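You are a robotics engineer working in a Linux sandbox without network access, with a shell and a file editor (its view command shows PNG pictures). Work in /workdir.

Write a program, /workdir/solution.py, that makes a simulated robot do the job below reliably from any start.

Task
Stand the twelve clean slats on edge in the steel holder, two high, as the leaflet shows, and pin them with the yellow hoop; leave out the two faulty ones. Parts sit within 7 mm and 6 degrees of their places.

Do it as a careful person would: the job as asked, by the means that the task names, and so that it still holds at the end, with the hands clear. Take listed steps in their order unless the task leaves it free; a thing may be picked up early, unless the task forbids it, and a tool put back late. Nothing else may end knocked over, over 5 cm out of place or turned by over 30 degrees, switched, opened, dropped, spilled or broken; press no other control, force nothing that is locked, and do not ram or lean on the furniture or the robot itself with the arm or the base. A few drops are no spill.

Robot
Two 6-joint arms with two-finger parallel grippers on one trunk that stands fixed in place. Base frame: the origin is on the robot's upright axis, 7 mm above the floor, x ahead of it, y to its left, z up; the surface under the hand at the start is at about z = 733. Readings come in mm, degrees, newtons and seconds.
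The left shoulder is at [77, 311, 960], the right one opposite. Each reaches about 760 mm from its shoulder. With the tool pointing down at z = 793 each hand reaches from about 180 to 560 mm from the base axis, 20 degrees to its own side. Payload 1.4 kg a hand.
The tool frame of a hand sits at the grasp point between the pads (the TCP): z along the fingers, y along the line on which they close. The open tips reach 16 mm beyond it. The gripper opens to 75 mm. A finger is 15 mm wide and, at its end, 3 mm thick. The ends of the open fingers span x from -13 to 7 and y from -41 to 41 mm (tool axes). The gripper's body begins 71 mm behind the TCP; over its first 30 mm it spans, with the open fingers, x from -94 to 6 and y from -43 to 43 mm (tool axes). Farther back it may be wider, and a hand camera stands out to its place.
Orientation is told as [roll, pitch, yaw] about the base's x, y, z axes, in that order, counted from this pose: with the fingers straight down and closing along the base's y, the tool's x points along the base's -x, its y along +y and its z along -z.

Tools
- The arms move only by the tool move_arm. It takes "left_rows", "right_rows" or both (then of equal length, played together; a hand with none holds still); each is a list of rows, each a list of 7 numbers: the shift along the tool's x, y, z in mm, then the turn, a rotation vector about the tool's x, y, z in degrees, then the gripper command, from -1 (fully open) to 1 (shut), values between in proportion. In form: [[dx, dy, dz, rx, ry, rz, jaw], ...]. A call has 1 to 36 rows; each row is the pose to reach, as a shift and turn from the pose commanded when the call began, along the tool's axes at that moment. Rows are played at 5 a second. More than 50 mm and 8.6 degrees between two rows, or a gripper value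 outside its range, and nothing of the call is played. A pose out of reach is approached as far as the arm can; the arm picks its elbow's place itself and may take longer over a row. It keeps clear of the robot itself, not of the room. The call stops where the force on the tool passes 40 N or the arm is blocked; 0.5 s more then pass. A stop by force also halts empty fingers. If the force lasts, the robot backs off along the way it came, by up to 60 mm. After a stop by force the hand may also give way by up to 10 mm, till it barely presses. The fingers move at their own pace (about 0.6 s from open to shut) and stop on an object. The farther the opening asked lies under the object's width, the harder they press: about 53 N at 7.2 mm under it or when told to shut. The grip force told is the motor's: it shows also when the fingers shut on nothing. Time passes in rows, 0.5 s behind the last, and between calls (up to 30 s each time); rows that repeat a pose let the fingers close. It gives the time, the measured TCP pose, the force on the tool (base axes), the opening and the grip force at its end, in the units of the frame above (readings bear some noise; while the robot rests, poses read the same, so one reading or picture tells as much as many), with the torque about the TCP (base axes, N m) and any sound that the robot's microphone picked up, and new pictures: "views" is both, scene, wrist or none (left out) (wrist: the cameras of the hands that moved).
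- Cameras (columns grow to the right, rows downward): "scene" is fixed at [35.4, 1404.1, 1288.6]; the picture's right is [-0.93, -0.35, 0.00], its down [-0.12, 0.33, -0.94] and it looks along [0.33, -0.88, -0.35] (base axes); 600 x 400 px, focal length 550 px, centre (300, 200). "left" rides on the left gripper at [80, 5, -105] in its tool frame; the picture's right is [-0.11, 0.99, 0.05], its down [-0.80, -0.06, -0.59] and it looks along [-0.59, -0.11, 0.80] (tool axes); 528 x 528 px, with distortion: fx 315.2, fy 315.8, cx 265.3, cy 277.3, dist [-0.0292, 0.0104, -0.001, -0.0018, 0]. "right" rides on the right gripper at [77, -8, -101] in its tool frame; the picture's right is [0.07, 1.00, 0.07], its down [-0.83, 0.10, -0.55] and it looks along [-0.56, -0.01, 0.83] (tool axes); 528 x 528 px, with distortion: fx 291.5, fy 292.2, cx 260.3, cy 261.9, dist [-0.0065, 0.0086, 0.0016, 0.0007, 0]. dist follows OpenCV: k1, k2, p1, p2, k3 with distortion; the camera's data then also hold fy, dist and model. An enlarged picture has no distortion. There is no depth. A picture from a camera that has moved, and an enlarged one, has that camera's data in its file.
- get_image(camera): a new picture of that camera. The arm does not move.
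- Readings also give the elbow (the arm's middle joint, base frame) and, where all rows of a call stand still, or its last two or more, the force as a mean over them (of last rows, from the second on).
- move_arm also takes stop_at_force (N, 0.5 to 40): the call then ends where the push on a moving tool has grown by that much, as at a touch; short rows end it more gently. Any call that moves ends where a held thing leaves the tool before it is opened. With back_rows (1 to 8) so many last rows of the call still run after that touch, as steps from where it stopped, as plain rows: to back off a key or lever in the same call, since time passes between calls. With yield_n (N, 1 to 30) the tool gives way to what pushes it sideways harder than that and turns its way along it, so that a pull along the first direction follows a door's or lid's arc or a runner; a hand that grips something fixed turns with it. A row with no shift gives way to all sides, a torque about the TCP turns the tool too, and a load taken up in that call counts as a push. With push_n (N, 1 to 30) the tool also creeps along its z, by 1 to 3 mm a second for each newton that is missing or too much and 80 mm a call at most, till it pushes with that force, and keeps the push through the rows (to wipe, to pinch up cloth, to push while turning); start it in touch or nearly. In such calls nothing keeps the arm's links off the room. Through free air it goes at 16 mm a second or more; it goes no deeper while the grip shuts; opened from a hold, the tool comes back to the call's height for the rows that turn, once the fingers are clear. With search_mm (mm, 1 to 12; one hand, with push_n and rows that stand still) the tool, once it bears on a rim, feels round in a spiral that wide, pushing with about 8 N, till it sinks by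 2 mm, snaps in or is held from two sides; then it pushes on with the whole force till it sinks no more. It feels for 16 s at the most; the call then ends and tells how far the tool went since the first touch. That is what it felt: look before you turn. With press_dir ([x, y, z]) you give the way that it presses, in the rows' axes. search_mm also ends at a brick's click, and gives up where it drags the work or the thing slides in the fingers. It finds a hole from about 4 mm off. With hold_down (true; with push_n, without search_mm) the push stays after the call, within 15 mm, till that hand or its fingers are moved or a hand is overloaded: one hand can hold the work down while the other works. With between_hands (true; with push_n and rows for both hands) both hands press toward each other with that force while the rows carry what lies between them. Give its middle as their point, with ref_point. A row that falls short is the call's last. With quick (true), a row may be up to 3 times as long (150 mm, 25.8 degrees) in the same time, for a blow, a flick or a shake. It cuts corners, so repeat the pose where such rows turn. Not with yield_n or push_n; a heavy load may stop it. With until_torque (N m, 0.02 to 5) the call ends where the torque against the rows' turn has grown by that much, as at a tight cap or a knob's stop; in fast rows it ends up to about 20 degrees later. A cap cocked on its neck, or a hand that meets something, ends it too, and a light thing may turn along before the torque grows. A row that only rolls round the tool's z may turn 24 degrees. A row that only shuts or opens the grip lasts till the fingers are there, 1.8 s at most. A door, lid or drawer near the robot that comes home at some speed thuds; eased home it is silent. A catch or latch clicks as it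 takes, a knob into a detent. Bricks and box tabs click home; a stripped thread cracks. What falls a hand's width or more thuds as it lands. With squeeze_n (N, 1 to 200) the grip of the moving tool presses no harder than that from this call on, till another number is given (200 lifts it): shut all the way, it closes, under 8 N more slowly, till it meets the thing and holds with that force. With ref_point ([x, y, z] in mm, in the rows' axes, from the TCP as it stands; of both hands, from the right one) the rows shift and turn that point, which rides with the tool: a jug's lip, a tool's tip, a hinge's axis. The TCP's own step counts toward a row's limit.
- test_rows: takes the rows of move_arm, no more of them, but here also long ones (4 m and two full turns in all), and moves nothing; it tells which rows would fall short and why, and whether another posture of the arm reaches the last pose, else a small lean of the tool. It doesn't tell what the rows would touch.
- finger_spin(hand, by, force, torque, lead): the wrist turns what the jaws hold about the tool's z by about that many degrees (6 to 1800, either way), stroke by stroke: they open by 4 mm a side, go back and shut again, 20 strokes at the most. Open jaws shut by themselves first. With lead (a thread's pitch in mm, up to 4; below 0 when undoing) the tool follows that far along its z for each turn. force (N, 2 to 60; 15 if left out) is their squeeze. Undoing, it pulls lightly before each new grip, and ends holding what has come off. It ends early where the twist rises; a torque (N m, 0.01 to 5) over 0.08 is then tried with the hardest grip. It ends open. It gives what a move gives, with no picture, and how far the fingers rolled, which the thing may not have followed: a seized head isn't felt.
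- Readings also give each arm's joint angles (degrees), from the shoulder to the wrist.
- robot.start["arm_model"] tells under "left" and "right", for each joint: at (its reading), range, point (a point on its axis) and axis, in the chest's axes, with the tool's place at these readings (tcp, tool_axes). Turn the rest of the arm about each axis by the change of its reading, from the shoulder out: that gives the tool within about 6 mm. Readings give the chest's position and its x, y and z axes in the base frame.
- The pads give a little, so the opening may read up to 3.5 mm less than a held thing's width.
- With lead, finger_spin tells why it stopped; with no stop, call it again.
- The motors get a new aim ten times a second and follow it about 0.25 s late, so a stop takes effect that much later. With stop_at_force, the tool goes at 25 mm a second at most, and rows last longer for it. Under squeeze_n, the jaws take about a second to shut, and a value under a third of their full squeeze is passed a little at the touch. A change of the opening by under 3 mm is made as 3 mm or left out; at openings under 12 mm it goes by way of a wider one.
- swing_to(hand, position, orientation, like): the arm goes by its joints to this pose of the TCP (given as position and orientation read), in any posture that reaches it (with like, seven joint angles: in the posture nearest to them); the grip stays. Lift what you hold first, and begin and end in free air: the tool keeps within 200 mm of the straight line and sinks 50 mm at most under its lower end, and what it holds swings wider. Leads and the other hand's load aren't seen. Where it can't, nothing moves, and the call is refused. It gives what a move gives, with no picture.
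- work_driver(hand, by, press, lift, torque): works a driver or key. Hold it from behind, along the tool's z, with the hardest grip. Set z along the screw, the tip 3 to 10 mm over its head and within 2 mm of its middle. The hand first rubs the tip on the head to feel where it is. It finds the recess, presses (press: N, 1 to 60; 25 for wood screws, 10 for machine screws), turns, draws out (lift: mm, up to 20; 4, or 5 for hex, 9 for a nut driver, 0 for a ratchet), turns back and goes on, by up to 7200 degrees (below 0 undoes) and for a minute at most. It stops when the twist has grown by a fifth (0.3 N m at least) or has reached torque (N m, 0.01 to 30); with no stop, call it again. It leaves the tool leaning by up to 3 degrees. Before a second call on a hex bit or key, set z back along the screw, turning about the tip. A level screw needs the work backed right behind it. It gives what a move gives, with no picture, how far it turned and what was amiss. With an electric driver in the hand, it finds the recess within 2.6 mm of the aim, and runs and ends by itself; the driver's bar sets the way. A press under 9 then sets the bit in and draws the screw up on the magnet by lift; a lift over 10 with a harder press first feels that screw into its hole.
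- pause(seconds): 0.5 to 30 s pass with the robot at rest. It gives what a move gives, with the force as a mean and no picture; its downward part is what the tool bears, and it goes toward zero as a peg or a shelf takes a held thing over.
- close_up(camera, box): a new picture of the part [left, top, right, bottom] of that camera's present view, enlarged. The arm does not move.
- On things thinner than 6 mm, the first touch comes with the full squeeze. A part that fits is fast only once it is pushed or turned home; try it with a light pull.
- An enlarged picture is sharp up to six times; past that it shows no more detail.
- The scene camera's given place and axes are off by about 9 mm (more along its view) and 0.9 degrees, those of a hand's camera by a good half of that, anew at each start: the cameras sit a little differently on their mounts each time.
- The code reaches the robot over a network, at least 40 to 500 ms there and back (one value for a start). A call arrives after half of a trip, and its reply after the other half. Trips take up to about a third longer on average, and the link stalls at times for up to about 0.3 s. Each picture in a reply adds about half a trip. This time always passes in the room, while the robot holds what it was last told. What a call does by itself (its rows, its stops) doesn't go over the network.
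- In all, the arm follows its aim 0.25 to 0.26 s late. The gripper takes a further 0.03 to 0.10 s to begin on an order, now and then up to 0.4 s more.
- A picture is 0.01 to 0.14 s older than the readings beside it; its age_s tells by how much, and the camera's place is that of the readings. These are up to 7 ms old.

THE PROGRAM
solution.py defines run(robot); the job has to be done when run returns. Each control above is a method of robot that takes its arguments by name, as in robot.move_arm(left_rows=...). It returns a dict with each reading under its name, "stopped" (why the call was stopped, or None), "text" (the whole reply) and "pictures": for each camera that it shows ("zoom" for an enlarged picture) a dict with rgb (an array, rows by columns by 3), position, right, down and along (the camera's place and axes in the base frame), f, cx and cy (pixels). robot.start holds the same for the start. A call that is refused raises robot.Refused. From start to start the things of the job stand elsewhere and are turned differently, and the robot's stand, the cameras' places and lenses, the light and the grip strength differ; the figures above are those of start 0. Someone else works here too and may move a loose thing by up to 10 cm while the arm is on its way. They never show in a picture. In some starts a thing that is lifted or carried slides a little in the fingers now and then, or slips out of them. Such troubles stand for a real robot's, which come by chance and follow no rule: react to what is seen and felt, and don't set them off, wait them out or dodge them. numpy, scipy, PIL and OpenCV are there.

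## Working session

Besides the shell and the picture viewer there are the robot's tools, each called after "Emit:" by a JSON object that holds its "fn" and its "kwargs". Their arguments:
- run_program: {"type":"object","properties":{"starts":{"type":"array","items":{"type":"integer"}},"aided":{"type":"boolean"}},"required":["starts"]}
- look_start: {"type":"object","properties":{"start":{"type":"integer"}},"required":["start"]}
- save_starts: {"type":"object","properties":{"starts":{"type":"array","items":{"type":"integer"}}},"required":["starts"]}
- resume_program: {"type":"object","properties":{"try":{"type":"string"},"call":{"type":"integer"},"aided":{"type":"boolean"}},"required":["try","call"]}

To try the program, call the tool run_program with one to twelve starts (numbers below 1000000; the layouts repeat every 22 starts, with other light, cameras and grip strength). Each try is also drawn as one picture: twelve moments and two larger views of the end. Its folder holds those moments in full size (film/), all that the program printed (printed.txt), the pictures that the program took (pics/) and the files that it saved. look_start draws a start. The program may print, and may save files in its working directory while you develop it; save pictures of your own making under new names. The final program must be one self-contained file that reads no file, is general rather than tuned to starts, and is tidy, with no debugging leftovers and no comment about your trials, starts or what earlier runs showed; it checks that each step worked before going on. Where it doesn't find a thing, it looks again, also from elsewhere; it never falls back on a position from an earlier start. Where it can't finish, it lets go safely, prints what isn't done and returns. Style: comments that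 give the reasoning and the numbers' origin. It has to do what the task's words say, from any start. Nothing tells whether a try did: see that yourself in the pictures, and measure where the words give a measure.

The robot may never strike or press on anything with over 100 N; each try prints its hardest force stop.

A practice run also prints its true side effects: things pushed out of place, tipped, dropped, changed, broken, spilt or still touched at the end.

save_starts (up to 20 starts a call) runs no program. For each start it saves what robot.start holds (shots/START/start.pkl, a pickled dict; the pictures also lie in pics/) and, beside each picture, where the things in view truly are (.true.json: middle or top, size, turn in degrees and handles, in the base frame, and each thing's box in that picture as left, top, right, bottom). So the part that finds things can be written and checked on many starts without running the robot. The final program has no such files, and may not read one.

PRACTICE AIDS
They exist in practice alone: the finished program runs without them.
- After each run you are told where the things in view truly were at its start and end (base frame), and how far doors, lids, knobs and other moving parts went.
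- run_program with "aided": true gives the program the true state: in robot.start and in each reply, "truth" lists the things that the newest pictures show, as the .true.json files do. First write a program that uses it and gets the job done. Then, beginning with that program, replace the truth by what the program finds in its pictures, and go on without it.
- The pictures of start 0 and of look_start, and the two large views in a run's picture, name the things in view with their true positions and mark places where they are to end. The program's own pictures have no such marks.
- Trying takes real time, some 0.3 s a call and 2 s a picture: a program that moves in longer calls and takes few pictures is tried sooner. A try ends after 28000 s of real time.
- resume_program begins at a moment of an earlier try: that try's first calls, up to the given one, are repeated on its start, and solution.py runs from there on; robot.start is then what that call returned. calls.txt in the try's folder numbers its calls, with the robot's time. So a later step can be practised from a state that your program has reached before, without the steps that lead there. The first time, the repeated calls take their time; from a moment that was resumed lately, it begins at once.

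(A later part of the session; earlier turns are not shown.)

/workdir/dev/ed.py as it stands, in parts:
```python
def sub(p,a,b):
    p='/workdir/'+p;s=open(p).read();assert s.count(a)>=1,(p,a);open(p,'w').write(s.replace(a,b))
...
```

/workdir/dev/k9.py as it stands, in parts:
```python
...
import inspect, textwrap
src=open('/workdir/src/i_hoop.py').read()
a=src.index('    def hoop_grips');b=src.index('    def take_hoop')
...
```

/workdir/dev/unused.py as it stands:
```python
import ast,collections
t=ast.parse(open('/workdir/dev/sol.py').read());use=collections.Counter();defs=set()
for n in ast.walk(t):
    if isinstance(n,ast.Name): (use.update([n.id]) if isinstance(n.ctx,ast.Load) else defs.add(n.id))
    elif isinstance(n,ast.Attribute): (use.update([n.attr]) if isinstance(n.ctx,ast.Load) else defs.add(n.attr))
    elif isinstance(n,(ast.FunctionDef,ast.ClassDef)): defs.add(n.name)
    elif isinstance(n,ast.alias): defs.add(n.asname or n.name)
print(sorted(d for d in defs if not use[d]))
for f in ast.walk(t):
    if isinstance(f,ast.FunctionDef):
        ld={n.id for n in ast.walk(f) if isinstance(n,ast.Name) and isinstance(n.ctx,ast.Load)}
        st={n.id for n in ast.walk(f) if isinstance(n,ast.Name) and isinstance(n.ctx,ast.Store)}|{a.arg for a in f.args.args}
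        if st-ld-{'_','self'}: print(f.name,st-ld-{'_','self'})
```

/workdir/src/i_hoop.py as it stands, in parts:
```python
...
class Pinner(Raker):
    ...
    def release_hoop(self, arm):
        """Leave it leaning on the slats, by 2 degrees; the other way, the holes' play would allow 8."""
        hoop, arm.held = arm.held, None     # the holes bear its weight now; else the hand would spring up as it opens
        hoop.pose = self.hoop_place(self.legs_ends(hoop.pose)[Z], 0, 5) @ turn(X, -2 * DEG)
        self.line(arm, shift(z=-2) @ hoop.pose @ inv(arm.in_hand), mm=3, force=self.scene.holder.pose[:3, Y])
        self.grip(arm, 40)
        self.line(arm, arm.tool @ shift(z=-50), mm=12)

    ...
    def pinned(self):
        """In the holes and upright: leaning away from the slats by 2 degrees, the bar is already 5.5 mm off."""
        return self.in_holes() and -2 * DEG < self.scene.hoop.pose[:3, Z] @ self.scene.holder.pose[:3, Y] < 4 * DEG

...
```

Emit:
{"fn": "resume_program", "kwargs": {"try": "031_start1127", "call": 443}}

```text
start 1127: the program ran to its end; ended at 1065 s after 98 calls; force stops 0; side effects: row knotty was pushed out of place; row stained was pushed out of place; picture: runs/037_start1127/film.png
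truly, at the start (base frame, mm): clean slat middle [453.0, 290.0, 749.0], turned 1.0 degrees; clean slat middle [456.0, 370.0, 749.0], turned 3.0 degrees; clean slat middle [454.0, 517.0, 749.0], turned -2.0 degrees; clean slat middle [458.0, 632.0, 749.0], turned -2.0 degrees; clean slat middle [433.0, 733.0, 749.0], turned -175.0 degrees; clean slat middle [444.0, -45.0, 749.0], turned -1.0 degrees; clean slat middle [442.0, -124.0, 749.0], turned -2.0 degrees; clean slat middle [456.0, -206.0, 749.0], turned -8.0 degrees; clean slat middle [447.0, -382.0, 749.0], turned 0.0 degrees; clean slat middle [505.0, -470.0, 749.0], turned 11.0 degrees; clean slat middle [674.0, 375.0, 749.0], turned -83.0 degrees; clean slat middle [705.0, -200.0, 749.0], turned -87.0 degrees; yellow keeper hoop middle [462.0, 211.0, 830.0], turned -88.0 degrees; knot-ridden slat middle [500.0, -300.0, 749.0], turned -2.0 degrees; blue-grey slat middle [452.0, 436.0, 749.0], turned 2.0 degrees
truly, at the end (base frame, mm): clean slat middle [465.0, 74.0, 794.0], turned 2.0 degrees; clean slat middle [465.0, 54.0, 794.0], turned 2.0 degrees; clean slat middle [466.0, 33.0, 794.0], turned 2.0 degrees; clean slat middle [465.0, 74.0, 842.0], turned 2.0 degrees; clean slat middle [465.0, 54.0, 842.0], turned -178.0 degrees; clean slat middle [463.0, 114.0, 794.0], turned 2.0 degrees; clean slat middle [463.0, 134.0, 794.0], turned 2.0 degrees; clean slat middle [464.0, 94.0, 794.0], turned 2.0 degrees; clean slat middle [463.0, 134.0, 842.0], turned 2.0 degrees; clean slat middle [463.0, 114.0, 842.0], turned 2.0 degrees; clean slat middle [466.0, 34.0, 842.0], turned -178.0 degrees; clean slat middle [464.0, 94.0, 842.0], turned 2.0 degrees; yellow keeper hoop middle [466.0, 15.0, 831.0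], turned -88.0 degrees; knot-ridden slat middle [480.0, -440.0, 749.0], turned -2.0 degrees; blue-grey slat middle [390.0, 598.0, 749.0], turned 2.0 degrees
Not done: a faulty slat isn't back in its place 
real 134 cpu 11
```

Emit:
{"fn": "resume_program", "kwargs": {"try": "031_start1122", "call": 444}}

```text
start 1122: the program ran to its end; ended at 982 s after 92 calls; force stops 0; side effects: row stained was pushed out of place; picture: runs/038_start1122/film.png
truly, at the start (base frame, mm): clean slat middle [461.0, 176.0, 742.0], turned -7.0 degrees; clean slat middle [492.0, 266.0, 742.0], turned 3.0 degrees; clean slat middle [518.0, 409.0, 742.0], turned -7.0 degrees; clean slat middle [572.0, 521.0, 742.0], turned 2.0 degrees; clean slat middle [533.0, 618.0, 742.0], turned 1.0 degrees; clean slat middle [414.0, -125.0, 742.0], turned -5.0 degrees; clean slat middle [357.0, -212.0, 742.0], turned 7.0 degrees; clean slat middle [356.0, -304.0, 742.0], turned -3.0 degrees; clean slat middle [390.0, -490.0, 742.0], turned -24.0 degrees; clean slat middle [319.0, -574.0, 742.0], turned -15.0 degrees; clean slat middle [697.0, 283.0, 742.0], turned -93.0 degrees; clean slat middle [631.0, -150.0, 742.0], turned 79.0 degrees; yellow keeper hoop middle [444.0, 128.0, 816.0], turned -99.0 degrees; knot-ridden slat middle [382.0, -380.0, 742.0], turned -9.0 degrees; blue-grey slat middle [474.0, 351.0, 742.0], turned -8.0 degrees
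truly, at the end (base frame, mm): clean slat middle [420.0, -43.0, 784.0], turned -9.0 degrees; clean slat middle [426.0, -7.0, 827.0], turned -9.0 degrees; clean slat middle [423.0, -25.0, 827.0], turned -9.0 degrees; clean slat middle [433.0, 47.0, 784.0], turned -9.0 degrees; clean slat middle [431.0, 29.0, 827.0], turned -9.0 degrees; clean slat middle [428.0, 11.0, 827.0], turned -9.0 degrees; clean slat middle [420.0, -43.0, 827.0], turned 171.0 degrees; clean slat middle [434.0, 47.0, 827.0], turned 171.0 degrees; yellow keeper hoop middle [418.0, -58.0, 817.0], turned -99.0 degrees; knot-ridden slat middle [382.0, -380.0, 742.0], turned -9.0 degrees; blue-grey slat middle [389.0, 231.0, 742.0], turned -8.0 degrees
Not done: a faulty slat isn't back in its place 
real 124 cpu 11
```

```bash
cd /workdir && cut -c1-200 runs/03[78]*/log.txt | sed 's/True \[.*\] ends/ends/'
```

```text
resumed /workdir/runs/031_start1127/state_443.pkl
 445   891   seen 5 [-1.4  0.5  0.1  0.  -0.  -0.5] 1.0 30
 449   901   hoop left ends [  5.1 196.4 -26.4] tilt [ 0.1  0.  -0.7]
 463   934   hoop right ends [ 0.  -2.3 10.2] tilt [ 0.2 -0.4  0.8]
 472   947   lower 0 0 True [ -0.1  -1.4 -25.6]
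 476   957   hoop right ends [  0.4   0.  -25.6] tilt [-0.2 -0.  -0.9]
in hand [  1.9   2.1 -13.9]
       before [  0.4   0.  -25.6] [  0.3   0.4 170.2  -0.2  -0.   -0.9]
       back [  1.7  -1.6 -30.7] [  1.1   3.8 165.1  -1.9  -0.2   0.1]
 483   968   hoop right ends [  0.3  -1.5 -25.1] tilt [-0.1 -0.1 -0.1]
 495   986   hoop right ends [  0.7  -0.5 -24.8] tilt [ 2.7 -0.1 -0.2]
pinned False True
 499   995   hoop right ends [  0.4  -0.4 -24.8] tilt [ 2.8 -0.  -0.1]
 510  1011   hoop right ends [  1.   -1.5 -24.9] tilt [-0.1 -0.  -0.2]
pinned True
 520  1026   hoop right ends [  1.2  -0.2 -24.8] tilt [ 2.7 -0.1 -0.3]
pinned False True
 524  1033   hoop right ends [  0.9  -0.2 -25.2] tilt [ 2.8 -0.1 -0.2]
 535  1050   hoop right ends [  1.4  -1.6 -24.7] tilt [-0.2 -0.1 -0.2]
pinned True
Not done: a faulty slat isn't back in its place
  @ 
real 134 cpu 11
resumed /workdir/runs/031_start1122/state_444.pkl
 446   825   seen 5 [-2.7  0.1 -0.2 -0.   0.   0.8] 0.96 27
 450   830   hoop left ends [ -2.9 189.4 -23.3] tilt [-0.2 -0.   0.6]
 461   863   hoop right ends [ 0.5 -1.4 12.1] tilt [ 0.7 -0.3  0.2]
 470   875   lower 0 0 True [  0.1  -1.8 -22. ]
 474   885   hoop right ends [ -0.9  -0.8 -22.7] tilt [-0.   0.1  0.3]
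in hand [  1.8  -0.1 -14. ]
       before [ -0.9  -0.8 -22.7] [ -0.6  -0.7 154.4  -0.    0.1   0.3]
       back [ -1.1   2.5 -25.6] [  0.6   6.9 151.4  -1.7   0.7   0.4]
 481   894   hoop right ends [ -0.7  -1.7 -22.3] tilt [-2.  -0.1  0.7]
 491   910   hoop right ends [ -0.6  -0.3 -22.4] tilt [ 2.6 -0.   0.6]
pinned False True
 495   917   hoop right ends [ -0.7  -0.2 -22.6] tilt [ 2.4 -0.1  0.6]
 506   934   hoop right ends [ -0.7  -1.  -22.5] tilt [-2.  -0.   0.6]
pinned True
 516   949   hoop right ends [ -1.3   0.5 -22.8] tilt [2.8 0.1 0.5]
pinned False True
 520   955   hoop right ends [ -0.5  -1.  -22.6] tilt [ 2.5 -0.1  0.5]
 530   968   hoop right ends [ -0.7  -1.3 -22.6] tilt [-1.6 -0.   0.7]
pinned True
Not done: a faulty slat isn't back in its place
  @ 
real 124 cpu 11
```

```bash
cd /workdir && python3 - <<'EOF'
import sys; sys.path.insert(0,'dev')
from ed import *
p='src/i_hoop.py'
sub(p,'''"""Leave it leaning on the slats, by 2 degrees; the other way, the holes' play would allow 8."""''',
'''"""Leave it leaning on the slats, by 2 degrees; the other way, the holes' play would let its bar go 8 mm off."""''')
sub(p,'''"""In the holes and upright: leaning away from the slats by 2 degrees, the bar is already 5.5 mm off."""''',
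'''"""In the holes, and upright or leaning on the slats."""''')
EOF
awk 'length>120 {print FILENAME": "FNR}' src/*.py; python3 dev/unused.py; ./build.sh dev/hook.py dev/log.py; df -h /workdir | tail -1; du -sh runs
```

```text
['_', '__getitem__', '__len__', 'run']
outline {'eye'}
/dev/vda        252G   13G   69G  16% /
11G	runs
```

Emit:
{"fn": "run_program", "kwargs": {"starts": [1130,1131,1132,1133,1134,1135,1137,1138,1139,1141,2200,2205]}}

```text
start 1130: the program ran to its end; ended at 960 s after 514 calls; force stops 0; side effects: none; picture: runs/039_start1130/film.png
truly, at the start (base frame, mm): clean slat middle [434.0, 267.0, 758.0], turned 8.0 degrees; clean slat middle [458.0, 342.0, 758.0], turned 8.0 degrees; clean slat middle [424.0, 503.0, 758.0], turned 6.0 degrees; clean slat middle [396.0, 596.0, 758.0], turned 8.0 degrees; clean slat middle [558.0, 752.0, 758.0], turned -171.0 degrees; clean slat middle [516.0, -65.0, 758.0], turned 15.0 degrees; clean slat middle [522.0, -154.0, 758.0], turned 8.0 degrees; clean slat middle [489.0, -228.0, 758.0], turned 8.0 degrees; clean slat middle [495.0, -398.0, 758.0], turned 3.0 degrees; clean slat middle [704.0, -461.0, 758.0], turned 20.0 degrees; clean slat middle [718.0, 501.0, 758.0], turned 84.0 degrees; clean slat middle [738.0, -209.0, 758.0], turned -80.0 degrees; yellow keeper hoop middle [457.0, 200.0, 838.0], turned -84.0 degrees; knot-ridden slat middle [528.0, -307.0, 758.0], turned 6.0 degrees; blue-grey slat middle [429.0, 418.0, 758.0], turned 10.0 degrees
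truly, at the end (base frame, mm): clean slat middle [471.0, 64.0, 803.0], turned 6.0 degrees; clean slat middle [474.0, 44.0, 803.0], turned 6.0 degrees; clean slat middle [476.0, 24.0, 803.0], turned 6.0 degrees; clean slat middle [471.0, 64.0, 850.0], turned 6.0 degrees; clean slat middle [474.0, 45.0, 850.0], turned -174.0 degrees; clean slat middle [465.0, 123.0, 803.0], turned 6.0 degrees; clean slat middle [467.0, 104.0, 803.0], turned 6.0 degrees; clean slat middle [469.0, 84.0, 803.0], turned 6.0 degrees; clean slat middle [464.0, 123.0, 850.0], turned 6.0 degrees; clean slat middle [467.0, 104.0, 850.0], turned 6.0 degrees; clean slat middle [476.0, 25.0, 850.0], turned -174.0 degrees; clean slat middle [469.0, 84.0, 850.0], turned -174.0 degrees; yellow keeper hoop middle [478.0, 9.0, 839.0], turned -84.0 degrees; blue-grey slat middle [425.0, 418.0, 758.0], turned 10.0 degrees; knot-ridden slat middle [524.0, -307.0, 758.0], turned 5.0 degrees
Done: twelve slats stand in the holder, pinned. 
real 929 cpu 59

start 1131: the program ran to its end; ended at 840 s after 468 calls; force stops 0; side effects: none; picture: runs/039_start1131/film.png
truly, at the start (base frame, mm): clean slat middle [431.0, 240.0, 751.0], turned 5.0 degrees; clean slat middle [391.0, 326.0, 751.0], turned 15.0 degrees; clean slat middle [416.0, 484.0, 751.0], turned 12.0 degrees; clean slat middle [338.0, 566.0, 751.0], turned 4.0 degrees; clean slat middle [433.0, 685.0, 751.0], turned 16.0 degrees; clean slat middle [465.0, -77.0, 751.0], turned 3.0 degrees; clean slat middle [441.0, -161.0, 751.0], turned 12.0 degrees; clean slat middle [531.0, -239.0, 751.0], turned 5.0 degrees; clean slat middle [501.0, -439.0, 751.0], turned -8.0 degrees; clean slat middle [627.0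, -526.0, 751.0], turned -175.0 degrees; clean slat middle [630.0, 396.0, 751.0], turned -86.0 degrees; clean slat middle [715.0, -198.0, 751.0], turned -68.0 degrees; yellow keeper hoop middle [432.0, 191.0, 823.0], turned -81.0 degrees; blue-grey slat middle [399.0, 414.0, 751.0], turned 11.0 degrees; knot-ridden slat middle [518.0, -314.0, 751.0], turned 3.0 degrees
truly, at the end (base frame, mm): clean slat middle [457.0, 39.0, 791.0], turned 9.0 degrees; clean slat middle [454.0, 56.0, 791.0], turned 9.0 degrees; clean slat middle [459.0, 21.0, 791.0], turned 9.0 degrees; clean slat middle [454.0, 57.0, 834.0], turned 9.0 degrees; clean slat middle [457.0, 39.0, 834.0], turned 9.0 degrees; clean slat middle [446.0, 110.0, 791.0], turned 9.0 degrees; clean slat middle [448.0, 92.0, 791.0], turned 9.0 degrees; clean slat middle [451.0, 74.0, 791.0], turned 9.0 degrees; clean slat middle [446.0, 110.0, 834.0], turned 9.0 degrees; clean slat middle [449.0, 92.0, 834.0], turned -171.0 degrees; clean slat middle [459.0, 21.0, 834.0], turned 9.0 degrees; clean slat middle [451.0, 74.0, 834.0], turned 9.0 degrees; yellow keeper hoop middle [462.0, 7.0, 824.0], turned -81.0 degrees; blue-grey slat middle [397.0, 414.0, 751.0], turned 11.0 degrees; knot-ridden slat middle [518.0, -314.0, 751.0], turned 3.0 degrees
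Done: twelve slats stand in the holder, pinned. 
real 839 cpu 52

start 1132: the program ran to its end; ended at 937 s after 464 calls; force stops 0; side effects: none; picture: runs/039_start1132/film.png
truly, at the start (base frame, mm): clean slat middle [416.0, 148.0, 740.0], turned 1.0 degrees; clean slat middle [463.0, 250.0, 740.0], turned -2.0 degrees; clean slat middle [410.0, 392.0, 740.0], turned 5.0 degrees; clean slat middle [435.0, 480.0, 740.0], turned 6.0 degrees; clean slat middle [464.0, 602.0, 740.0], turned 162.0 degrees; clean slat middle [440.0, -174.0, 740.0], turned 0.0 degrees; clean slat middle [374.0, -258.0, 740.0], turned -3.0 degrees; clean slat middle [368.0, -331.0, 740.0], turned -4.0 degrees; clean slat middle [374.0, -492.0, 740.0], turned 0.0 degrees; clean slat middle [426.0, -613.0, 740.0], turned -178.0 degrees; clean slat middle [697.0, 458.0, 740.0], turned 63.0 degrees; clean slat middle [645.0, -233.0, 740.0], turned -87.0 degrees; yellow keeper hoop middle [429.0, 90.0, 816.0], turned -92.0 degrees; blue-grey slat middle [434.0, 315.0, 740.0], turned -2.0 degrees; knot-ridden slat middle [420.0, -420.0, 740.0], turned 3.0 degrees
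truly, at the end (base frame, mm): clean slat middle [424.0, -46.0, 783.0], turned -2.0 degrees; clean slat middle [423.0, -65.0, 783.0], turned -2.0 degrees; clean slat middle [422.0, -84.0, 783.0], turned -2.0 degrees; clean slat middle [424.0, -46.0, 828.0], turned -2.0 degrees; clean slat middle [423.0, -65.0, 828.0], turned 178.0 degrees; clean slat middle [426.0, 11.0, 783.0], turned -2.0 degrees; clean slat middle [425.0, -8.0, 783.0], turned -2.0 degrees; clean slat middle [425.0, -27.0, 783.0], turned -2.0 degrees; clean slat middle [426.0, 11.0, 828.0], turned -2.0 degrees; clean slat middle [425.0, -8.0, 828.0], turned 178.0 degrees; clean slat middle [422.0, -84.0, 828.0], turned -2.0 degrees; clean slat middle [425.0, -27.0, 828.0], turned -2.0 degrees; yellow keeper hoop middle [422.0, -99.0, 817.0], turned -92.0 degrees; knot-ridden slat middle [420.0, -420.0, 740.0], turned 3.0 degrees; blue-grey slat middle [434.0, 315.0, 740.0], turned -2.0 degrees
Done: twelve slats stand in the holder, pinned. 
real 912 cpu 55

start 1133: the program ran to its end; ended at 1049 s after 538 calls; force stops 0; side effects: none; picture: runs/039_start1133/film.png
truly, at the start (base frame, mm): clean slat middle [419.0, 233.0, 755.0], turned 7.0 degrees; clean slat middle [435.0, 311.0, 755.0], turned 4.0 degrees; clean slat middle [433.0, 469.0, 755.0], turned -2.0 degrees; clean slat middle [435.0, 538.0, 755.0], turned -3.0 degrees; clean slat middle [456.0, 672.0, 755.0], turned 2.0 degrees; clean slat middle [422.0, -93.0, 755.0], turned 0.0 degrees; clean slat middle [436.0, -180.0, 755.0], turned -6.0 degrees; clean slat middle [435.0, -262.0, 755.0], turned -6.0 degrees; clean slat middle [555.0, -447.0, 755.0], turned -6.0 degrees; clean slat middle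 [546.0, -569.0, 755.0], turned 169.0 degrees; clean slat middle [672.0, 329.0, 755.0], turned -87.0 degrees; clean slat middle [744.0, -232.0, 755.0], turned -87.0 degrees; yellow keeper hoop middle [432.0, 171.0, 837.0], turned -90.0 degrees; knot-ridden slat middle [432.0, -346.0, 755.0], turned -8.0 degrees; blue-grey slat middle [429.0, 395.0, 755.0], turned 1.0 degrees
truly, at the end (base frame, mm): clean slat middle [431.0, 33.0, 801.0], turned 0.0 degrees; clean slat middle [431.0, 12.0, 801.0], turned 0.0 degrees; clean slat middle [431.0, -8.0, 801.0], turned 0.0 degrees; clean slat middle [431.0, 34.0, 849.0], turned 0.0 degrees; clean slat middle [431.0, 13.0, 849.0], turned 0.0 degrees; clean slat middle [431.0, 94.0, 801.0], turned 0.0 degrees; clean slat middle [431.0, 73.0, 801.0], turned 0.0 degrees; clean slat middle [431.0, 53.0, 801.0], turned 0.0 degrees; clean slat middle [431.0, 94.0, 849.0], turned 0.0 degrees; clean slat middle [431.0, 74.0, 849.0], turned 180.0 degrees; clean slat middle [431.0, -7.0, 849.0], turned 180.0 degrees; clean slat middle [431.0, 54.0, 849.0], turned 180.0 degrees; yellow keeper hoop middle [431.0, -24.0, 838.0], turned -90.0 degrees; knot-ridden slat middle [432.0, -346.0, 755.0], turned -8.0 degrees; blue-grey slat middle [429.0, 396.0, 755.0], turned 1.0 degrees
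Done: twelve slats stand in the holder, pinned. 
real 1000 cpu 63

start 1134: the program ran to its end; ended at 1040 s after 484 calls; force stops 0; side effects: none; picture: runs/039_start1134/film.png
truly, at the start (base frame, mm): clean slat middle [371.0, 259.0, 755.0], turned 13.0 degrees; clean slat middle [388.0, 331.0, 755.0], turned 11.0 degrees; clean slat middle [367.0, 489.0, 755.0], turned 12.0 degrees; clean slat middle [375.0, 706.0, 755.0], turned -163.0 degrees; clean slat middle [318.0, 584.0, 755.0], turned 29.0 degrees; clean slat middle [487.0, -75.0, 755.0], turned 11.0 degrees; clean slat middle [505.0, -151.0, 755.0], turned 9.0 degrees; clean slat middle [489.0, -230.0, 755.0], turned 13.0 degrees; clean slat middle [548.0, -384.0, 755.0], turned 14.0 degrees; clean slat middle [646.0, -485.0, 755.0], turned 1.0 degrees; clean slat middle [583.0, 430.0, 755.0], turned -78.0 degrees; clean slat middle [721.0, -149.0, 755.0], turned -72.0 degrees; yellow keeper hoop middle [431.0, 195.0, 832.0], turned -76.0 degrees; blue-grey slat middle [377.0, 413.0, 755.0], turned 13.0 degrees; knot-ridden slat middle [566.0, -304.0, 755.0], turned 14.0 degrees
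truly, at the end (base frame, mm): clean slat middle [472.0, 24.0, 798.0], turned 14.0 degrees; clean slat middle [472.0, 24.0, 844.0], turned -166.0 degrees; clean slat middle [468.0, 43.0, 844.0], turned 14.0 degrees; clean slat middle [450.0, 118.0, 798.0], turned 14.0 degrees; clean slat middle [449.0, 118.0, 844.0], turned 14.0 degrees; clean slat middle [454.0, 99.0, 844.0], turned 14.0 degrees; clean slat middle [463.0, 62.0, 844.0], turned 14.0 degrees; clean slat middle [459.0, 80.0, 844.0], turned 14.0 degrees; yellow keeper hoop middle [476.0, 9.0, 833.0], turned -76.0 degrees; blue-grey slat middle [377.0, 413.0, 755.0], turned 13.0 degrees; knot-ridden slat middle [565.0, -305.0, 755.0], turned 14.0 degrees
Done: twelve slats stand in the holder, pinned. 
real 981 cpu 57

start 1135: the program ran to its end; ended at 1199 s after 582 calls; force stops 0; side effects: none; picture: runs/039_start1135/film.png
truly, at the start (base frame, mm): clean slat middle [501.0, 124.0, 740.0], turned 0.0 degrees; clean slat middle [540.0, 189.0, 740.0], turned 1.0 degrees; clean slat middle [528.0, 343.0, 740.0], turned -7.0 degrees; clean slat middle [522.0, 430.0, 740.0], turned 2.0 degrees; clean slat middle [553.0, 565.0, 740.0], turned -21.0 degrees; clean slat middle [475.0, -224.0, 740.0], turned -16.0 degrees; clean slat middle [458.0, -305.0, 740.0], turned -11.0 degrees; clean slat middle [456.0, -378.0, 740.0], turned -8.0 degrees; clean slat middle [475.0, -563.0, 740.0], turned -14.0 degrees; clean slat middle [445.0, -688.0, 740.0], turned 159.0 degrees; clean slat middle [747.0, 213.0, 740.0], turned -102.0 degrees; clean slat middle [684.0, -309.0, 740.0], turned -99.0 degrees; yellow keeper hoop middle [495.0, 50.0, 819.0], turned -98.0 degrees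; knot-ridden slat middle [432.0, -462.0, 740.0], turned -12.0 degrees; blue-grey slat middle [524.0, 273.0, 740.0], turned -8.0 degrees
truly, at the end (base frame, mm): clean slat middle [475.0, -86.0, 785.0], turned -8.0 degrees; clean slat middle [469.0, -125.0, 785.0], turned -8.0 degrees; clean slat middle [475.0, -85.0, 831.0], turned -8.0 degrees; clean slat middle [472.0, -105.0, 831.0], turned -8.0 degrees; clean slat middle [483.0, -27.0, 785.0], turned -8.0 degrees; clean slat middle [481.0, -47.0, 785.0], turned -8.0 degrees; clean slat middle [478.0, -66.0, 785.0], turned -8.0 degrees; clean slat middle [483.0, -27.0, 831.0], turned -8.0 degrees; clean slat middle [481.0, -47.0, 831.0], turned 172.0 degrees; clean slat middle [468.0, -124.0, 831.0], turned 172.0 degrees; clean slat middle [478.0, -66.0, 831.0], turned -8.0 degrees; yellow keeper hoop middle [467.0, -140.0, 820.0], turned -98.0 degrees; knot-ridden slat middle [432.0, -462.0, 740.0], turned -12.0 degrees; blue-grey slat middle [518.0, 274.0, 740.0], turned -7.0 degrees
Mishap: a faulty slat isn't back in its place put_back
Done: twelve slats stand in the holder, pinned. 
real 1037 cpu 56

start 1137: the program ran to its end; ended at 1054 s after 547 calls; force stops 0; side effects: none; picture: runs/039_start1137/film.png
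truly, at the start (base frame, mm): clean slat middle [462.0, 223.0, 748.0], turned 7.0 degrees; clean slat middle [487.0, 297.0, 748.0], turned 7.0 degrees; clean slat middle [469.0, 449.0, 748.0], turned 0.0 degrees; clean slat middle [462.0, 533.0, 748.0], turned -4.0 degrees; clean slat middle [567.0, 629.0, 748.0], turned -7.0 degrees; clean slat middle [466.0, -135.0, 748.0], turned 6.0 degrees; clean slat middle [505.0, -202.0, 748.0], turned 5.0 degrees; clean slat middle [500.0, -290.0, 748.0], turned 3.0 degrees; clean slat middle [511.0, -439.0, 748.0], turned 5.0 degrees; clean slat middle [512.0, -543.0, 748.0], turned 4.0 degrees; clean slat middle [709.0, 235.0, 748.0], turned -99.0 degrees; clean slat middle [722.0, -208.0, 748.0], turned -83.0 degrees; yellow keeper hoop middle [477.0, 148.0, 831.0], turned -86.0 degrees; blue-grey slat middle [459.0, 372.0, 748.0], turned 4.0 degrees; knot-ridden slat middle [522.0, -362.0, 748.0], turned 3.0 degrees
truly, at the end (base frame, mm): clean slat middle [484.0, 10.0, 795.0], turned 4.0 degrees; clean slat middle [485.0, -10.0, 795.0], turned 4.0 degrees; clean slat middle [486.0, -31.0, 795.0], turned 4.0 degrees; clean slat middle [484.0, 11.0, 843.0], turned 4.0 degrees; clean slat middle [485.0, -10.0, 843.0], turned 4.0 degrees; clean slat middle [480.0, 72.0, 795.0], turned 4.0 degrees; clean slat middle [481.0, 51.0, 795.0], turned 4.0 degrees; clean slat middle [483.0, 31.0, 795.0], turned 4.0 degrees; clean slat middle [480.0, 72.0, 843.0], turned 4.0 degrees; clean slat middle [481.0, 52.0, 843.0], turned 4.0 degrees; clean slat middle [486.0, -31.0, 843.0], turned -176.0 degrees; clean slat middle [482.0, 31.0, 843.0], turned 4.0 degrees; yellow keeper hoop middle [487.0, -50.0, 832.0], turned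 -86.0 degrees; blue-grey slat middle [459.0, 371.0, 748.0], turned 4.0 degrees; knot-ridden slat middle [520.0, -363.0, 748.0], turned 3.0 degrees
Done: twelve slats stand in the holder, pinned. 
real 981 cpu 66

start 1138: the program ran to its end; ended at 984 s after 497 calls; force stops 0; side effects: none; picture: runs/039_start1138/film.png
truly, at the start (base frame, mm): clean slat middle [421.0, 231.0, 753.0], turned 11.0 degrees; clean slat middle [438.0, 309.0, 753.0], turned 8.0 degrees; clean slat middle [439.0, 457.0, 753.0], turned 3.0 degrees; clean slat middle [386.0, 523.0, 753.0], turned 0.0 degrees; clean slat middle [356.0, 627.0, 753.0], turned -7.0 degrees; clean slat middle [516.0, -101.0, 753.0], turned 9.0 degrees; clean slat middle [508.0, -211.0, 753.0], turned 9.0 degrees; clean slat middle [531.0, -279.0, 753.0], turned 11.0 degrees; clean slat middle [554.0, -455.0, 753.0], turned 2.0 degrees; clean slat middle [626.0, -551.0, 753.0], turned 15.0 degrees; clean slat middle [686.0, 389.0, 753.0], turned -92.0 degrees; clean slat middle [736.0, -67.0, 753.0], turned -77.0 degrees; yellow keeper hoop middle [464.0, 155.0, 830.0], turned -82.0 degrees; blue-grey slat middle [428.0, 377.0, 753.0], turned 9.0 degrees; knot-ridden slat middle [554.0, -353.0, 753.0], turned 6.0 degrees
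truly, at the end (base frame, mm): clean slat middle [490.0, -18.0, 796.0], turned 8.0 degrees; clean slat middle [485.0, 20.0, 841.0], turned 8.0 degrees; clean slat middle [488.0, 1.0, 841.0], turned 8.0 degrees; clean slat middle [476.0, 77.0, 796.0], turned 8.0 degrees; clean slat middle [479.0, 58.0, 796.0], turned 8.0 degrees; clean slat middle [476.0, 77.0, 841.0], turned 8.0 degrees; clean slat middle [479.0, 58.0, 841.0], turned 8.0 degrees; clean slat middle [490.0, -18.0, 841.0], turned 8.0 degrees; clean slat middle [482.0, 39.0, 841.0], turned -172.0 degrees; yellow keeper hoop middle [492.0, -33.0, 831.0], turned -82.0 degrees; blue-grey slat middle [428.0, 377.0, 753.0], turned 9.0 degrees; knot-ridden slat middle [554.0, -353.0, 753.0], turned 6.0 degrees
Done: twelve slats stand in the holder, pinned. 
real 908 cpu 61

start 1139: the program ran to its end; ended at 935 s after 458 calls; force stops 0; side effects: none; picture: runs/039_start1139/film.png
truly, at the start (base frame, mm): clean slat middle [481.0, 201.0, 757.0], turned -11.0 degrees; clean slat middle [474.0, 274.0, 757.0], turned -7.0 degrees; clean slat middle [520.0, 424.0, 757.0], turned -4.0 degrees; clean slat middle [571.0, 501.0, 757.0], turned -4.0 degrees; clean slat middle [519.0, 628.0, 757.0], turned 7.0 degrees; clean slat middle [410.0, -166.0, 757.0], turned -16.0 degrees; clean slat middle [393.0, -249.0, 757.0], turned -10.0 degrees; clean slat middle [352.0, -309.0, 757.0], turned -8.0 degrees; clean slat middle [342.0, -465.0, 757.0], turned -5.0 degrees; clean slat middle [455.0, -613.0, 757.0], turned 147.0 degrees; clean slat middle [704.0, 222.0, 757.0], turned -105.0 degrees; clean slat middle [630.0, -223.0, 757.0], turned -92.0 degrees; yellow keeper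 hoop middle [452.0, 115.0, 833.0], turned -99.0 degrees; knot-ridden slat middle [387.0, -388.0, 757.0], turned -8.0 degrees; blue-grey slat middle [483.0, 338.0, 757.0], turned -8.0 degrees
truly, at the end (base frame, mm): clean slat middle [432.0, -20.0, 800.0], turned -9.0 degrees; clean slat middle [429.0, -39.0, 800.0], turned -9.0 degrees; clean slat middle [426.0, -58.0, 800.0], turned -9.0 degrees; clean slat middle [432.0, -20.0, 845.0], turned -9.0 degrees; clean slat middle [429.0, -39.0, 845.0], turned -9.0 degrees; clean slat middle [441.0, 36.0, 800.0], turned -9.0 degrees; clean slat middle [438.0, 17.0, 800.0], turned -9.0 degrees; clean slat middle [435.0, -2.0, 800.0], turned -9.0 degrees; clean slat middle [438.0, 17.0, 845.0], turned -9.0 degrees; clean slat middle [435.0, -1.0, 845.0], turned 171.0 degrees; clean slat middle [426.0, -58.0, 845.0], turned -9.0 degrees; clean slat middle [441.0, 36.0, 845.0], turned -9.0 degrees; yellow keeper hoop middle [424.0, -73.0, 834.0], turned -99.0 degrees; knot-ridden slat middle [387.0, -388.0, 757.0], turned -8.0 degrees; blue-grey slat middle [470.0, 342.0, 757.0], turned -7.0 degrees
Done: twelve slats stand in the holder, pinned. 
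real 907 cpu 53

start 1141: the program ran to its end; ended at 960 s after 480 calls; force stops 0; side effects: none; picture: runs/039_start1141/film.png
truly, at the start (base frame, mm): clean slat middle [436.0, 248.0, 757.0], turned -7.0 degrees; clean slat middle [462.0, 319.0, 757.0], turned -5.0 degrees; clean slat middle [419.0, 473.0, 757.0], turned 3.0 degrees; clean slat middle [415.0, 540.0, 757.0], turned 1.0 degrees; clean slat middle [581.0, 682.0, 757.0], turned 5.0 degrees; clean slat middle [462.0, -85.0, 757.0], turned 8.0 degrees; clean slat middle [472.0, -169.0, 757.0], turned 8.0 degrees; clean slat middle [447.0, -261.0, 757.0], turned 1.0 degrees; clean slat middle [519.0, -405.0, 757.0], turned 8.0 degrees; clean slat middle [534.0, -520.0, 757.0], turned 7.0 degrees; clean slat middle [653.0, 392.0, 757.0], turned -81.0 degrees; clean slat middle [756.0, -304.0, 757.0], turned -103.0 degrees; yellow keeper hoop middle [438.0, 180.0, 832.0], turned -89.0 degrees; blue-grey slat middle [431.0, 405.0, 757.0], turned 2.0 degrees; knot-ridden slat middle [458.0, -332.0, 757.0], turned 0.0 degrees
truly, at the end (base frame, mm): clean slat middle [441.0, 6.0, 799.0], turned 1.0 degrees; clean slat middle [441.0, 44.0, 843.0], turned 1.0 degrees; clean slat middle [441.0, 25.0, 843.0], turned 1.0 degrees; clean slat middle [440.0, 100.0, 799.0], turned 1.0 degrees; clean slat middle [440.0, 100.0, 843.0], turned 1.0 degrees; clean slat middle [440.0, 81.0, 843.0], turned 1.0 degrees; clean slat middle [441.0, 6.0, 843.0], turned -179.0 degrees; clean slat middle [441.0, 62.0, 843.0], turned -179.0 degrees; yellow keeper hoop middle [442.0, -9.0, 833.0], turned -89.0 degrees; blue-grey slat middle [432.0, 407.0, 757.0], turned 2.0 degrees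; knot-ridden slat middle [453.0, -333.0, 757.0], turned 0.0 degrees
Done: twelve slats stand in the holder, pinned. 
real 925 cpu 56

start 2200: the program ran to its end; ended at 888 s after 481 calls; force stops 0; side effects: none; picture: runs/039_start2200/film.png
truly, at the start (base frame, mm): clean slat middle [461.0, 176.0, 742.0], turned -7.0 degrees; clean slat middle [492.0, 266.0, 742.0], turned 3.0 degrees; clean slat middle [518.0, 409.0, 742.0], turned -7.0 degrees; clean slat middle [572.0, 521.0, 742.0], turned 2.0 degrees; clean slat middle [533.0, 618.0, 742.0], turned 1.0 degrees; clean slat middle [414.0, -125.0, 742.0], turned -5.0 degrees; clean slat middle [357.0, -212.0, 742.0], turned 7.0 degrees; clean slat middle [356.0, -304.0, 742.0], turned -3.0 degrees; clean slat middle [390.0, -490.0, 742.0], turned -24.0 degrees; clean slat middle [318.0, -574.0, 742.0], turned -15.0 degrees; clean slat middle [697.0, 283.0, 742.0], turned -93.0 degrees; clean slat middle [631.0, -150.0, 742.0], turned 79.0 degrees; yellow keeper hoop middle [444.0, 128.0, 816.0], turned -99.0 degrees; knot-ridden slat middle [382.0, -380.0, 742.0], turned -9.0 degrees; blue-grey slat middle [474.0, 351.0, 742.0], turned -8.0 degrees
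truly, at the end (base frame, mm): clean slat middle [423.0, -25.0, 784.0], turned -9.0 degrees; clean slat middle [420.0, -43.0, 784.0], turned -9.0 degrees; clean slat middle [426.0, -7.0, 827.0], turned -9.0 degrees; clean slat middle [423.0, -25.0, 827.0], turned -9.0 degrees; clean slat middle [433.0, 47.0, 784.0], turned -9.0 degrees; clean slat middle [431.0, 29.0, 827.0], turned -9.0 degrees; clean slat middle [428.0, 11.0, 827.0], turned -9.0 degrees; clean slat middle [420.0, -43.0, 827.0], turned -8.0 degrees; clean slat middle [433.0, 47.0, 827.0], turned 171.0 degrees; yellow keeper hoop middle [418.0, -61.0, 817.0], turned -99.0 degrees; knot-ridden slat middle [382.0, -380.0, 742.0], turned -9.0 degrees; blue-grey slat middle [471.0, 351.0, 742.0], turned -8.0 degrees
Done: twelve slats stand in the holder, pinned. 
real 865 cpu 55

start 2205: the program ran to its end; ended at 1150 s after 530 calls; force stops 0; side effects: none; picture: runs/039_start2205/film.png
truly, at the start (base frame, mm): clean slat middle [453.0, 290.0, 749.0], turned 1.0 degrees; clean slat middle [456.0, 370.0, 749.0], turned 3.0 degrees; clean slat middle [454.0, 517.0, 749.0], turned -2.0 degrees; clean slat middle [458.0, 632.0, 749.0], turned -2.0 degrees; clean slat middle [433.0, 733.0, 749.0], turned -175.0 degrees; clean slat middle [444.0, -45.0, 749.0], turned -1.0 degrees; clean slat middle [442.0, -124.0, 749.0], turned -2.0 degrees; clean slat middle [456.0, -206.0, 749.0], turned -8.0 degrees; clean slat middle [447.0, -382.0, 749.0], turned 0.0 degrees; clean slat middle [505.0, -470.0, 749.0], turned 11.0 degrees; clean slat middle [674.0, 375.0, 749.0], turned -83.0 degrees; clean slat middle [705.0, -200.0, 749.0], turned -87.0 degrees; yellow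 keeper hoop middle [462.0, 211.0, 830.0], turned -88.0 degrees; knot-ridden slat middle [500.0, -300.0, 749.0], turned -2.0 degrees; blue-grey slat middle [452.0, 436.0, 749.0], turned 2.0 degrees
truly, at the end (base frame, mm): clean slat middle [466.0, 33.0, 794.0], turned 2.0 degrees; clean slat middle [465.0, 74.0, 842.0], turned 2.0 degrees; clean slat middle [465.0, 54.0, 842.0], turned -178.0 degrees; clean slat middle [463.0, 134.0, 794.0], turned 2.0 degrees; clean slat middle [463.0, 134.0, 842.0], turned 2.0 degrees; clean slat middle [463.0, 114.0, 842.0], turned 2.0 degrees; clean slat middle [466.0, 34.0, 842.0], turned -178.0 degrees; clean slat middle [464.0, 94.0, 842.0], turned 2.0 degrees; yellow keeper hoop middle [466.0, 17.0, 831.0], turned -88.0 degrees; blue-grey slat middle [452.0, 436.0, 749.0], turned 2.0 degrees; knot-ridden slat middle [505.0, -302.0, 749.0], turned -2.0 degrees
Done: twelve slats stand in the holder, pinned. 
real 1033 cpu 64
```

```bash
cd /workdir && mkdir -p dev/src_039 && cp src/*.py dev/src_039/ && python3 dev/stats.py '039_*' | cut -c1-220; tail -28 runs/039_start1135/log.txt | cut -c1-200; cat src/h_rake.py
```

```text
039_start1130 rakes 2 lower [True] ends [  0.4  -2.3 -25.5] tilt [-2.3 -0.1 -0.2]
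039_start1131 rakes 2 lower [True] ends [ -0.5  -1.1 -22.1] tilt [-2.1 -0.   0.2]
039_start1132 rakes 1 lower [True] ends [  0.6  -0.3 -23.1] tilt [-2.1 -0.  -0.5]
039_start1133 rakes 2 lower [True] ends [ -1.1   0.2 -25.6] tilt [-2.1  0.1  1.2]
039_start1134 rakes 1 lower [True] ends [  0.9  -0.7 -24.2] tilt [-1.8 -0.1 -0.9]
039_start1135 rakes 2 lower [True] ends [ -1.   -0.  -24.2] tilt [-2.   0.   0.5]
039_start1137 rakes 3 lower [True] ends [ -0.3  -0.1 -25.8] tilt [ 0.1 -0.   0.8]
039_start1138 rakes 3 lower [True] ends [  0.2  -0.8 -24.5] tilt [-1.6 -0.  -0.8]
039_start1139 rakes 1 lower [True] ends [  0.4  -1.  -23.6] tilt [-2.3  0.  -0.3]
039_start1141 rakes 2 lower [True] ends [  0.8   0.  -23.3] tilt [-1.4  0.2 -0.9]
039_start2200 rakes 1 lower [True] ends [ -0.3  -1.7 -22.8] tilt [ 0.1  0.1 -0.1]
039_start2205 rakes 2 lower [True] ends [ -1.3  -0.1 -25. ] tilt [-1.8 -0.   0.7]
giver 144 max [10.1  0.1  5.1  0.2  6.6  0.1] p95 [5.14 0.1  4.1  0.2  1.88 0.  ] share [0.59 0.66 0.74 0.92] n [22.  31.  38.5]
taker 144 max [14.8  0.4  8.   0.1  7.5  0.2] p95 [4.21 0.3  2.48 0.1  1.28 0.1 ] share [0.51 0.56 0.67 0.81] n [61.  67.3 70. ]
   039_start1130 342 [-0.2, 0.1, 1.7, -0.0, 0.1, -0.1, 35.0, 69.0, 19.3]
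   039_start1130 360 [-2.8, 0.1, 0.1, -0.0, -4.6, -0.0, 38.0, 38.0, 46.6]
   039_start1131 174 [-0.6, -0.2, 5.8, 0.0, 7.5, 0.0, 66.0, 70.0, 17.1]
   039_start1132 255 [0.4, 0.1, 2.5, -0.1, 4.2, -0.0, 64.0, 70.0, 18.3]
   039_start1132 319 [0.2, 0.0, 2.1, 0.0, -0.9, -0.0, 39.0, 71.0, 18.5]
   039_start1132 395 [-1.6, 0.0, 1.0, -0.0, 6.6, -0.0, 20.0, 22.0, 43.9]
   039_start1135 152 [2.4, 0.0, -1.4, -0.0, -0.2, 0.0, 39.0, 70.0, 19.0]
   039_start1135 328 [2.1, 0.0, -0.1, 0.0, -0.3, -0.0, 37.0, 70.0, 18.9]
   039_start1139 166 [0.7, 0.0, 0.4, -0.0, -4.1, 0.0, 28.0, 32.0, 44.4]
   039_start1141 312 [0.4, 0.0, -0.8, 0.0, 0.5, -0.0, 39.0, 68.0, 18.0]
   039_start2205 113 [-2.2, -0.0, -1.4, -0.0, 0.1, 0.0, 33.0, 56.0, 47.2]
seen 186 min [ 0.   -6.   -4.8  -0.5  -0.1  -0.2  -1.4   0.65 26.  ] max [11.   0.9  3.7  0.5  0.1  0.3  1.3  1.  76. ] push 28
sight [-20.1   -5.7   -3.5    0.81  29.  ] [  6.    3.6   2.8   1.  109. ]
2 > # left hand out of reach, approached as far as the arm can: row # (row #: the arm can't take that pose from 
 448   925   push 11 (0, -9.5, -14.5) 1 2.5
 455   940   seen 11 [-3.6  1.  -0.1  0.1  0.   0.4] 0.97 36
[state 455 t=939.9]
 457   942   seen 5 [-3.   0.2 -0.2 -0.   0.   0.5] 1.0 26
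 461   952   hoop left True [ 1.1  0.4 -0.5  0.4  0.3 -0. ] [(78, 86), (86, 86)] ends [ -2.5 196.1 -25.9] tilt [0.4 0.3 0.4]
 479   993   hoop right True [-0.2  0.7  1.3 -1.6 -1.   0.6] [(111, 112), (95, 100)] ends [ 3.  -5.5 12.8] tilt [-1.4 -1.   0.5]
 490  1009   lower 0 0 True [ -1.1  -1.5 -25.1]
 495  1023   hoop right True [-0.7 -1.1  1.9  0.9 -0.4  0.5] [(94, 95), (60, 76)] ends [ -0.6  -0.  -23.1] tilt [0.7 0.  0.5]
 502  1036   hoop right True [-1.1  0.5 -1.2  0.  -0.   0.5] [(93, 96), (96, 96)] ends [ -1.   -0.  -24.2] tilt [-2.   0.   0.5]
 502  1036 pick left [429.1 402.8 741.8] along 0.0 spare 139.6
 504  1042   sight [ 6.  -0.5 -0.9] 0.87 bend 91
 508  1048  lay [523.7 273.6 741.8]
           update gone [] new [(array([569.1, 267.1]), 0.45)] missing 0
Mishap: a faulty slat isn't back in its place
  @ put_back
 514  1060 RECOVER
 522  1080   seen 11 [-3.8  1.1  0.1  0.  -0.1  0.4] 0.97 34
           update gone [] new [] missing 0
 564  1160   seen 11 [-3.5  0.1  0.   0.  -0.   0.1] 0.97 33
 564  1160 recovered 12 astray 0 odd [] hoop [ 466.5 -137.1  897.7   -2.     0.2   -8.3]
[state 564 t=1160.2]
 564  1160 pick left [569.1 267.1 741.8] along 0.0 spare 165.7
 566  1164   sight [ 1.4  0.2 -0.8] 1.0 bend 65
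 570  1170  lay [523.7 273.6 741.8]
           update gone [] new [(array([517.8, 274. ]), 0.45)] missing 0
Done: twelve slats stand in the holder, pinned.
  @ 
real 1037 cpu 56
# ---------------------------------------------------------------------------
# Slats out of a grip's reach: a hand held flat reaches some 150 mm farther, hooks its
# fingertips over the far edge and rakes them in.
# ---------------------------------------------------------------------------

RAKE_STEP, RAKE_STEPS = 14.0, 12
# Pitch, roll, and how far the tips pass the far edge. Beyond 44 degrees of pitch the hand lies on
# its side, or its camera would touch the bench. Short of the edge the tips drag by friction alone:
# the pads (roll 0) slip by about 15 % of the way, the fingers' backs by 75 %.
RAKE_HANDS = np.array([(35, 0, 9), (38, 0, -15), (44, 0, -22), (44, 0, -35)]
                      + [(pitch, side * 85, hook) for side in (1, -1)
                         for pitch, hook in ((45, 9), (55, 9), (62, 9), (65, 5), (63, -3), (60, -15))])


class Raker(Stacker):

    def strokes(self, arm, pose, boxes):
        """All strokes by which the arm can rake a slat that lies at `pose`, and where each leaves it."""
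        k, foot = self.scene.scale, arm.base[:3, 3]
        side = -np.sign(apply(inv(pose), foot)[Y])          # of the far edge
        along, slant = grid(np.array([-125, -90, -50, 50, 90, 125]) * k, np.array([-90, -55, -28, 0, 28, 55, 90]) * DEG)
        # Pulled near one end, a slat follows like a trailer: its other end hardly moves sideways.
        ahead, across = RAKE_STEP * np.sin(slant), -RAKE_STEP * side * np.cos(slant)
        swing = across * (1 - 0.3 * abs(np.sin(slant))) / (along + np.sign(along) * LENGTH / 2 * k)
        step = shift(along + ahead, across) @ turn(Z, swing) @ shift(-along)
        poses = np.array([pose @ np.linalg.matrix_power(step, n) for n in range(RAKE_STEPS + 1)])
        pitch, roll, hook = RAKE_HANDS.T[..., None, None]
        tips = (poses @ shift(along, side * (WIDTH / 2 * k + hook), THICK / 2 * k - 2))[..., :3, 3]
        outward = unit((tips - foot) * [1, 1, 0])
        tools = (shift(*np.moveaxis(tips, -1, 0)) @ turn(Z, np.arctan2(outward[..., Y], outward[..., X]))
                 @ turn(Y, -pitch * DEG) @ turn(Z, roll * DEG) @ DOWN @ shift(z=2 - TIP_Z))
        room = distance(apply(poses, Slat.edges[0][::2] * k), boxes).min(-1)
        good = (arm.solve(tools)[1] > 1) & (room >= min(8, room[0, 0] - 1.5))
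        good &= (outward * poses[..., :3, Y]).sum(-1) * side > 0.45
        slip = np.where(hook > 0, 0, np.where(roll == 0, 0.15, 0.75))
        good &= np.where(hook > 0, abs(slant) < 60 * DEG,
                         slip * abs(across) * np.arange(RAKE_STEPS + 1)[:, None] < WIDTH * k + hook - 4)
        good = np.logical_and.accumulate(good, 1)
        hand = hand_balls(arm, 0)
        good[good] = gap(moved(tools[good], hand[hand[:, Z] < -25]), boxes + self.scene.bench()) > 3
        effort = np.where(np.logical_and.accumulate(good, 1), pitch / 100 + (9 - hook) / 40 + 4 * slip, np.inf)
        steps, stroke = np.nonzero(np.isfinite(effort.min(0)))
        return Options(poses=np.swapaxes(poses, 0, 1)[stroke], pose=poses[steps, stroke], steps=steps,
                       tools=tools[effort.argmin(0)[steps, stroke], :, stroke],
                       cost=0.6 + steps / 30 + effort.min(0)[steps, stroke] + abs(slant[stroke]) / 2)[steps > 0]

    def plan_raking(self, giver, slat, places, most):
        """A list of at `most` so many (arm, stroke) that get a slat into the giver's reach, or None."""
        along = np.array([-115, -75, -35]) * self.scene.scale
        along = along[(abs(along[:, None] - places.along) > 52).any(1)][:2]
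        flip, along, pitch = grid((0, np.pi), along, np.array([20, 35]) * DEG)
        grips = turn(Z, flip) @ grip_pose(along, pitch, 0)
        boxes = [box for box in self.scene.obstacles(slat) if norm(box[0][:3, 3] - slat.middle) < 600]

        def stretch(poses):
            """How long the arm would have to be for the easiest grip. It is 516 mm long."""
            tools = poses[:, None] @ grips
            q = giver.solve(tools)[0]
            short = norm((giver.tool_at(q) - tools)[..., :3, 3], axis=-1)
            beyond = np.maximum(abs(q - giver.errors[0]) - LIMITS[1] + 4 * DEG, 0)[..., 3:].sum(-1) / DEG
            return (short + 516 * np.cos((q[..., 2] - STRAIGHT) / 2) + 3 * beyond).min(1)

        plans = [(0.0, 0.0, slat.pose, [])]
        for _ in range(most):
            longer = []
            for _, cost, pose, before in plans:
                for arm in self.arms:
                    strokes = self.strokes(arm, pose, boxes)
                    rank = cost + strokes.cost + np.maximum(stretch(strokes.pose) - 460, 0) / 15
                    longer += [(rank[i], cost + strokes.cost[i], strokes.pose[i], before + [(arm, strokes[i])])
                               for i in np.argsort(rank)[:60]]
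            plans = []
            for plan in sorted(longer, key=lambda plan: plan[0]):       # keep the best that differ
                if len(plans) < 10 and all(abs(apply(plan[2] - kept[2], SLAT_POINTS)).max() > 25 for kept in plans):
                    plans.append(plan)
            for _, _, pose, plan in plans[:5]:
                if stretch(pose[None]) < 490 and self.pair_up(giver, self.pick_options(giver, slat, pose), places):
                    return plan
        return None

    def bring_nearer(self, giver, slat, places):
        """Do the next step that brings a slat into the giver's reach, if there is one."""
        scene = self.scene
        plan = self.plan_raking(giver, slat, places, 2)
        if not plan:
            loose, scene.loose = scene.loose, [slat]
            plan = self.plan_raking(giver, slat, places, 5)
            scene.loose = loose
            if not plan:
                return False
            swept = [box for _, stroke in plan for pose in stroke.poses[stroke.steps::-2]
                     for box in Slat(pose, scene.scale).boxes()]
            for other in loose:
                if other is not slat and gap(moved(other.pose, other.balls * scene.scale), swept) < 10:
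                    return self.set_aside(giver, other, swept)
        self.rake(plan[0][0], slat, plan[0][1])
        return True

    def set_aside(self, arm, slat, swept):
        """Lay a slat as near by as it can be while well clear of the boxes `swept`."""
        scene = self.scene
        x, y, angle = grid(np.arange(-100, 41, 20), np.arange(-300, 301, 20), np.arange(-30, 31, 15) * DEG)
        poses = shift(x, y) @ slat.pose @ turn(Z, angle)
        balls = moved(poses, slat.balls * scene.scale)
        good = (gap(balls, scene.obstacles(slat)) > 25) & scene.on_bench(balls)
        good &= (gap(balls + [0, 0, 60, 0], TRUNK) > 15) & (gap(balls, swept) > 25)
        cost = np.hypot(x, y) + 150 * abs(angle) + 400 * lack(gap(balls, swept), 70)
        scene.borrowed.setdefault(slat, slat.pose)
        return self.shift_slat(arm, slat, Options(pose=poses, cost=cost)[good].best(150).pose)

    def shift_slat(self, arm, slat, poses):
        """Carry a slat to the first of the poses that the arm can lay it at, if there is one."""
        picks = self.pick_options(arm, slat, slat.pose)
        for pose in poses:
            tools = pose @ inv(slat.pose) @ picks.tool
            ways = picks[:].in_reach(arm, tools, tools @ shift(z=-50))
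            ways = ways[gap(lower_balls(arm, ways.q, 60), self.scene.obstacles(slat) + TRUNK) > 3].best()
            if len(ways):
                tool = pose @ inv(slat.pose) @ ways.tool[0]
                self.pick(arm, slat, ways[0])
                self.lay_down(arm, tool, pose)
                return True
        return False

    def lay_down(self, arm, tool, pose):
        slat = arm.held
        self.travel(arm, shift(z=12) @ tool @ shift(z=-25))
        self.line(arm, tool, mm=10, touching=True)
        self.grip(arm, arm.opening + 12)
        arm.held, slat.pose, slat.lying = None, pose, True
        self.scene.loose.append(slat)
        self.line(arm, tool @ shift(z=-50))
        self.find_again(arm, slat)

    def rake(self, arm, slat, stroke):
        tools = stroke.tools[:stroke.steps + 1]
        press = np.array([0, 0, -3.0])      # about twice the slat's weight keeps the fingers on the edge
        self.set_jaw(arm, 0)
        self.travel(arm, shift(z=22) @ tools[0] @ shift(z=-25))
        self.line(arm, shift(z=12) @ tools[0])
        self.line(arm, tools[0], force=press)
        self.line(arm, *tools[1:], mm=8, force=press + 2 * unit(tools[-1, :3, 3] - tools[0, :3, 3]))
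        slat.pose = stroke.pose
        self.line(arm, shift(z=18) @ tools[-1], shift(z=30) @ tools[-1] @ shift(z=-20), touching=True)
        self.find_again(arm, slat)

    def find_again(self, arm, slat):
        """Look for a slat that has been moved to about its pose."""
        scene = self.scene
        self.view_from(arm, apply(slat.pose, SLAT_POINTS * 1.3), (-0.3, 0, 1), 300, scene.obstacles(*scene.loose))
        scene.lose(slat)
        scene.update_slats([self.look(arm)])
        if scene.astray:
            self.look_again()
```

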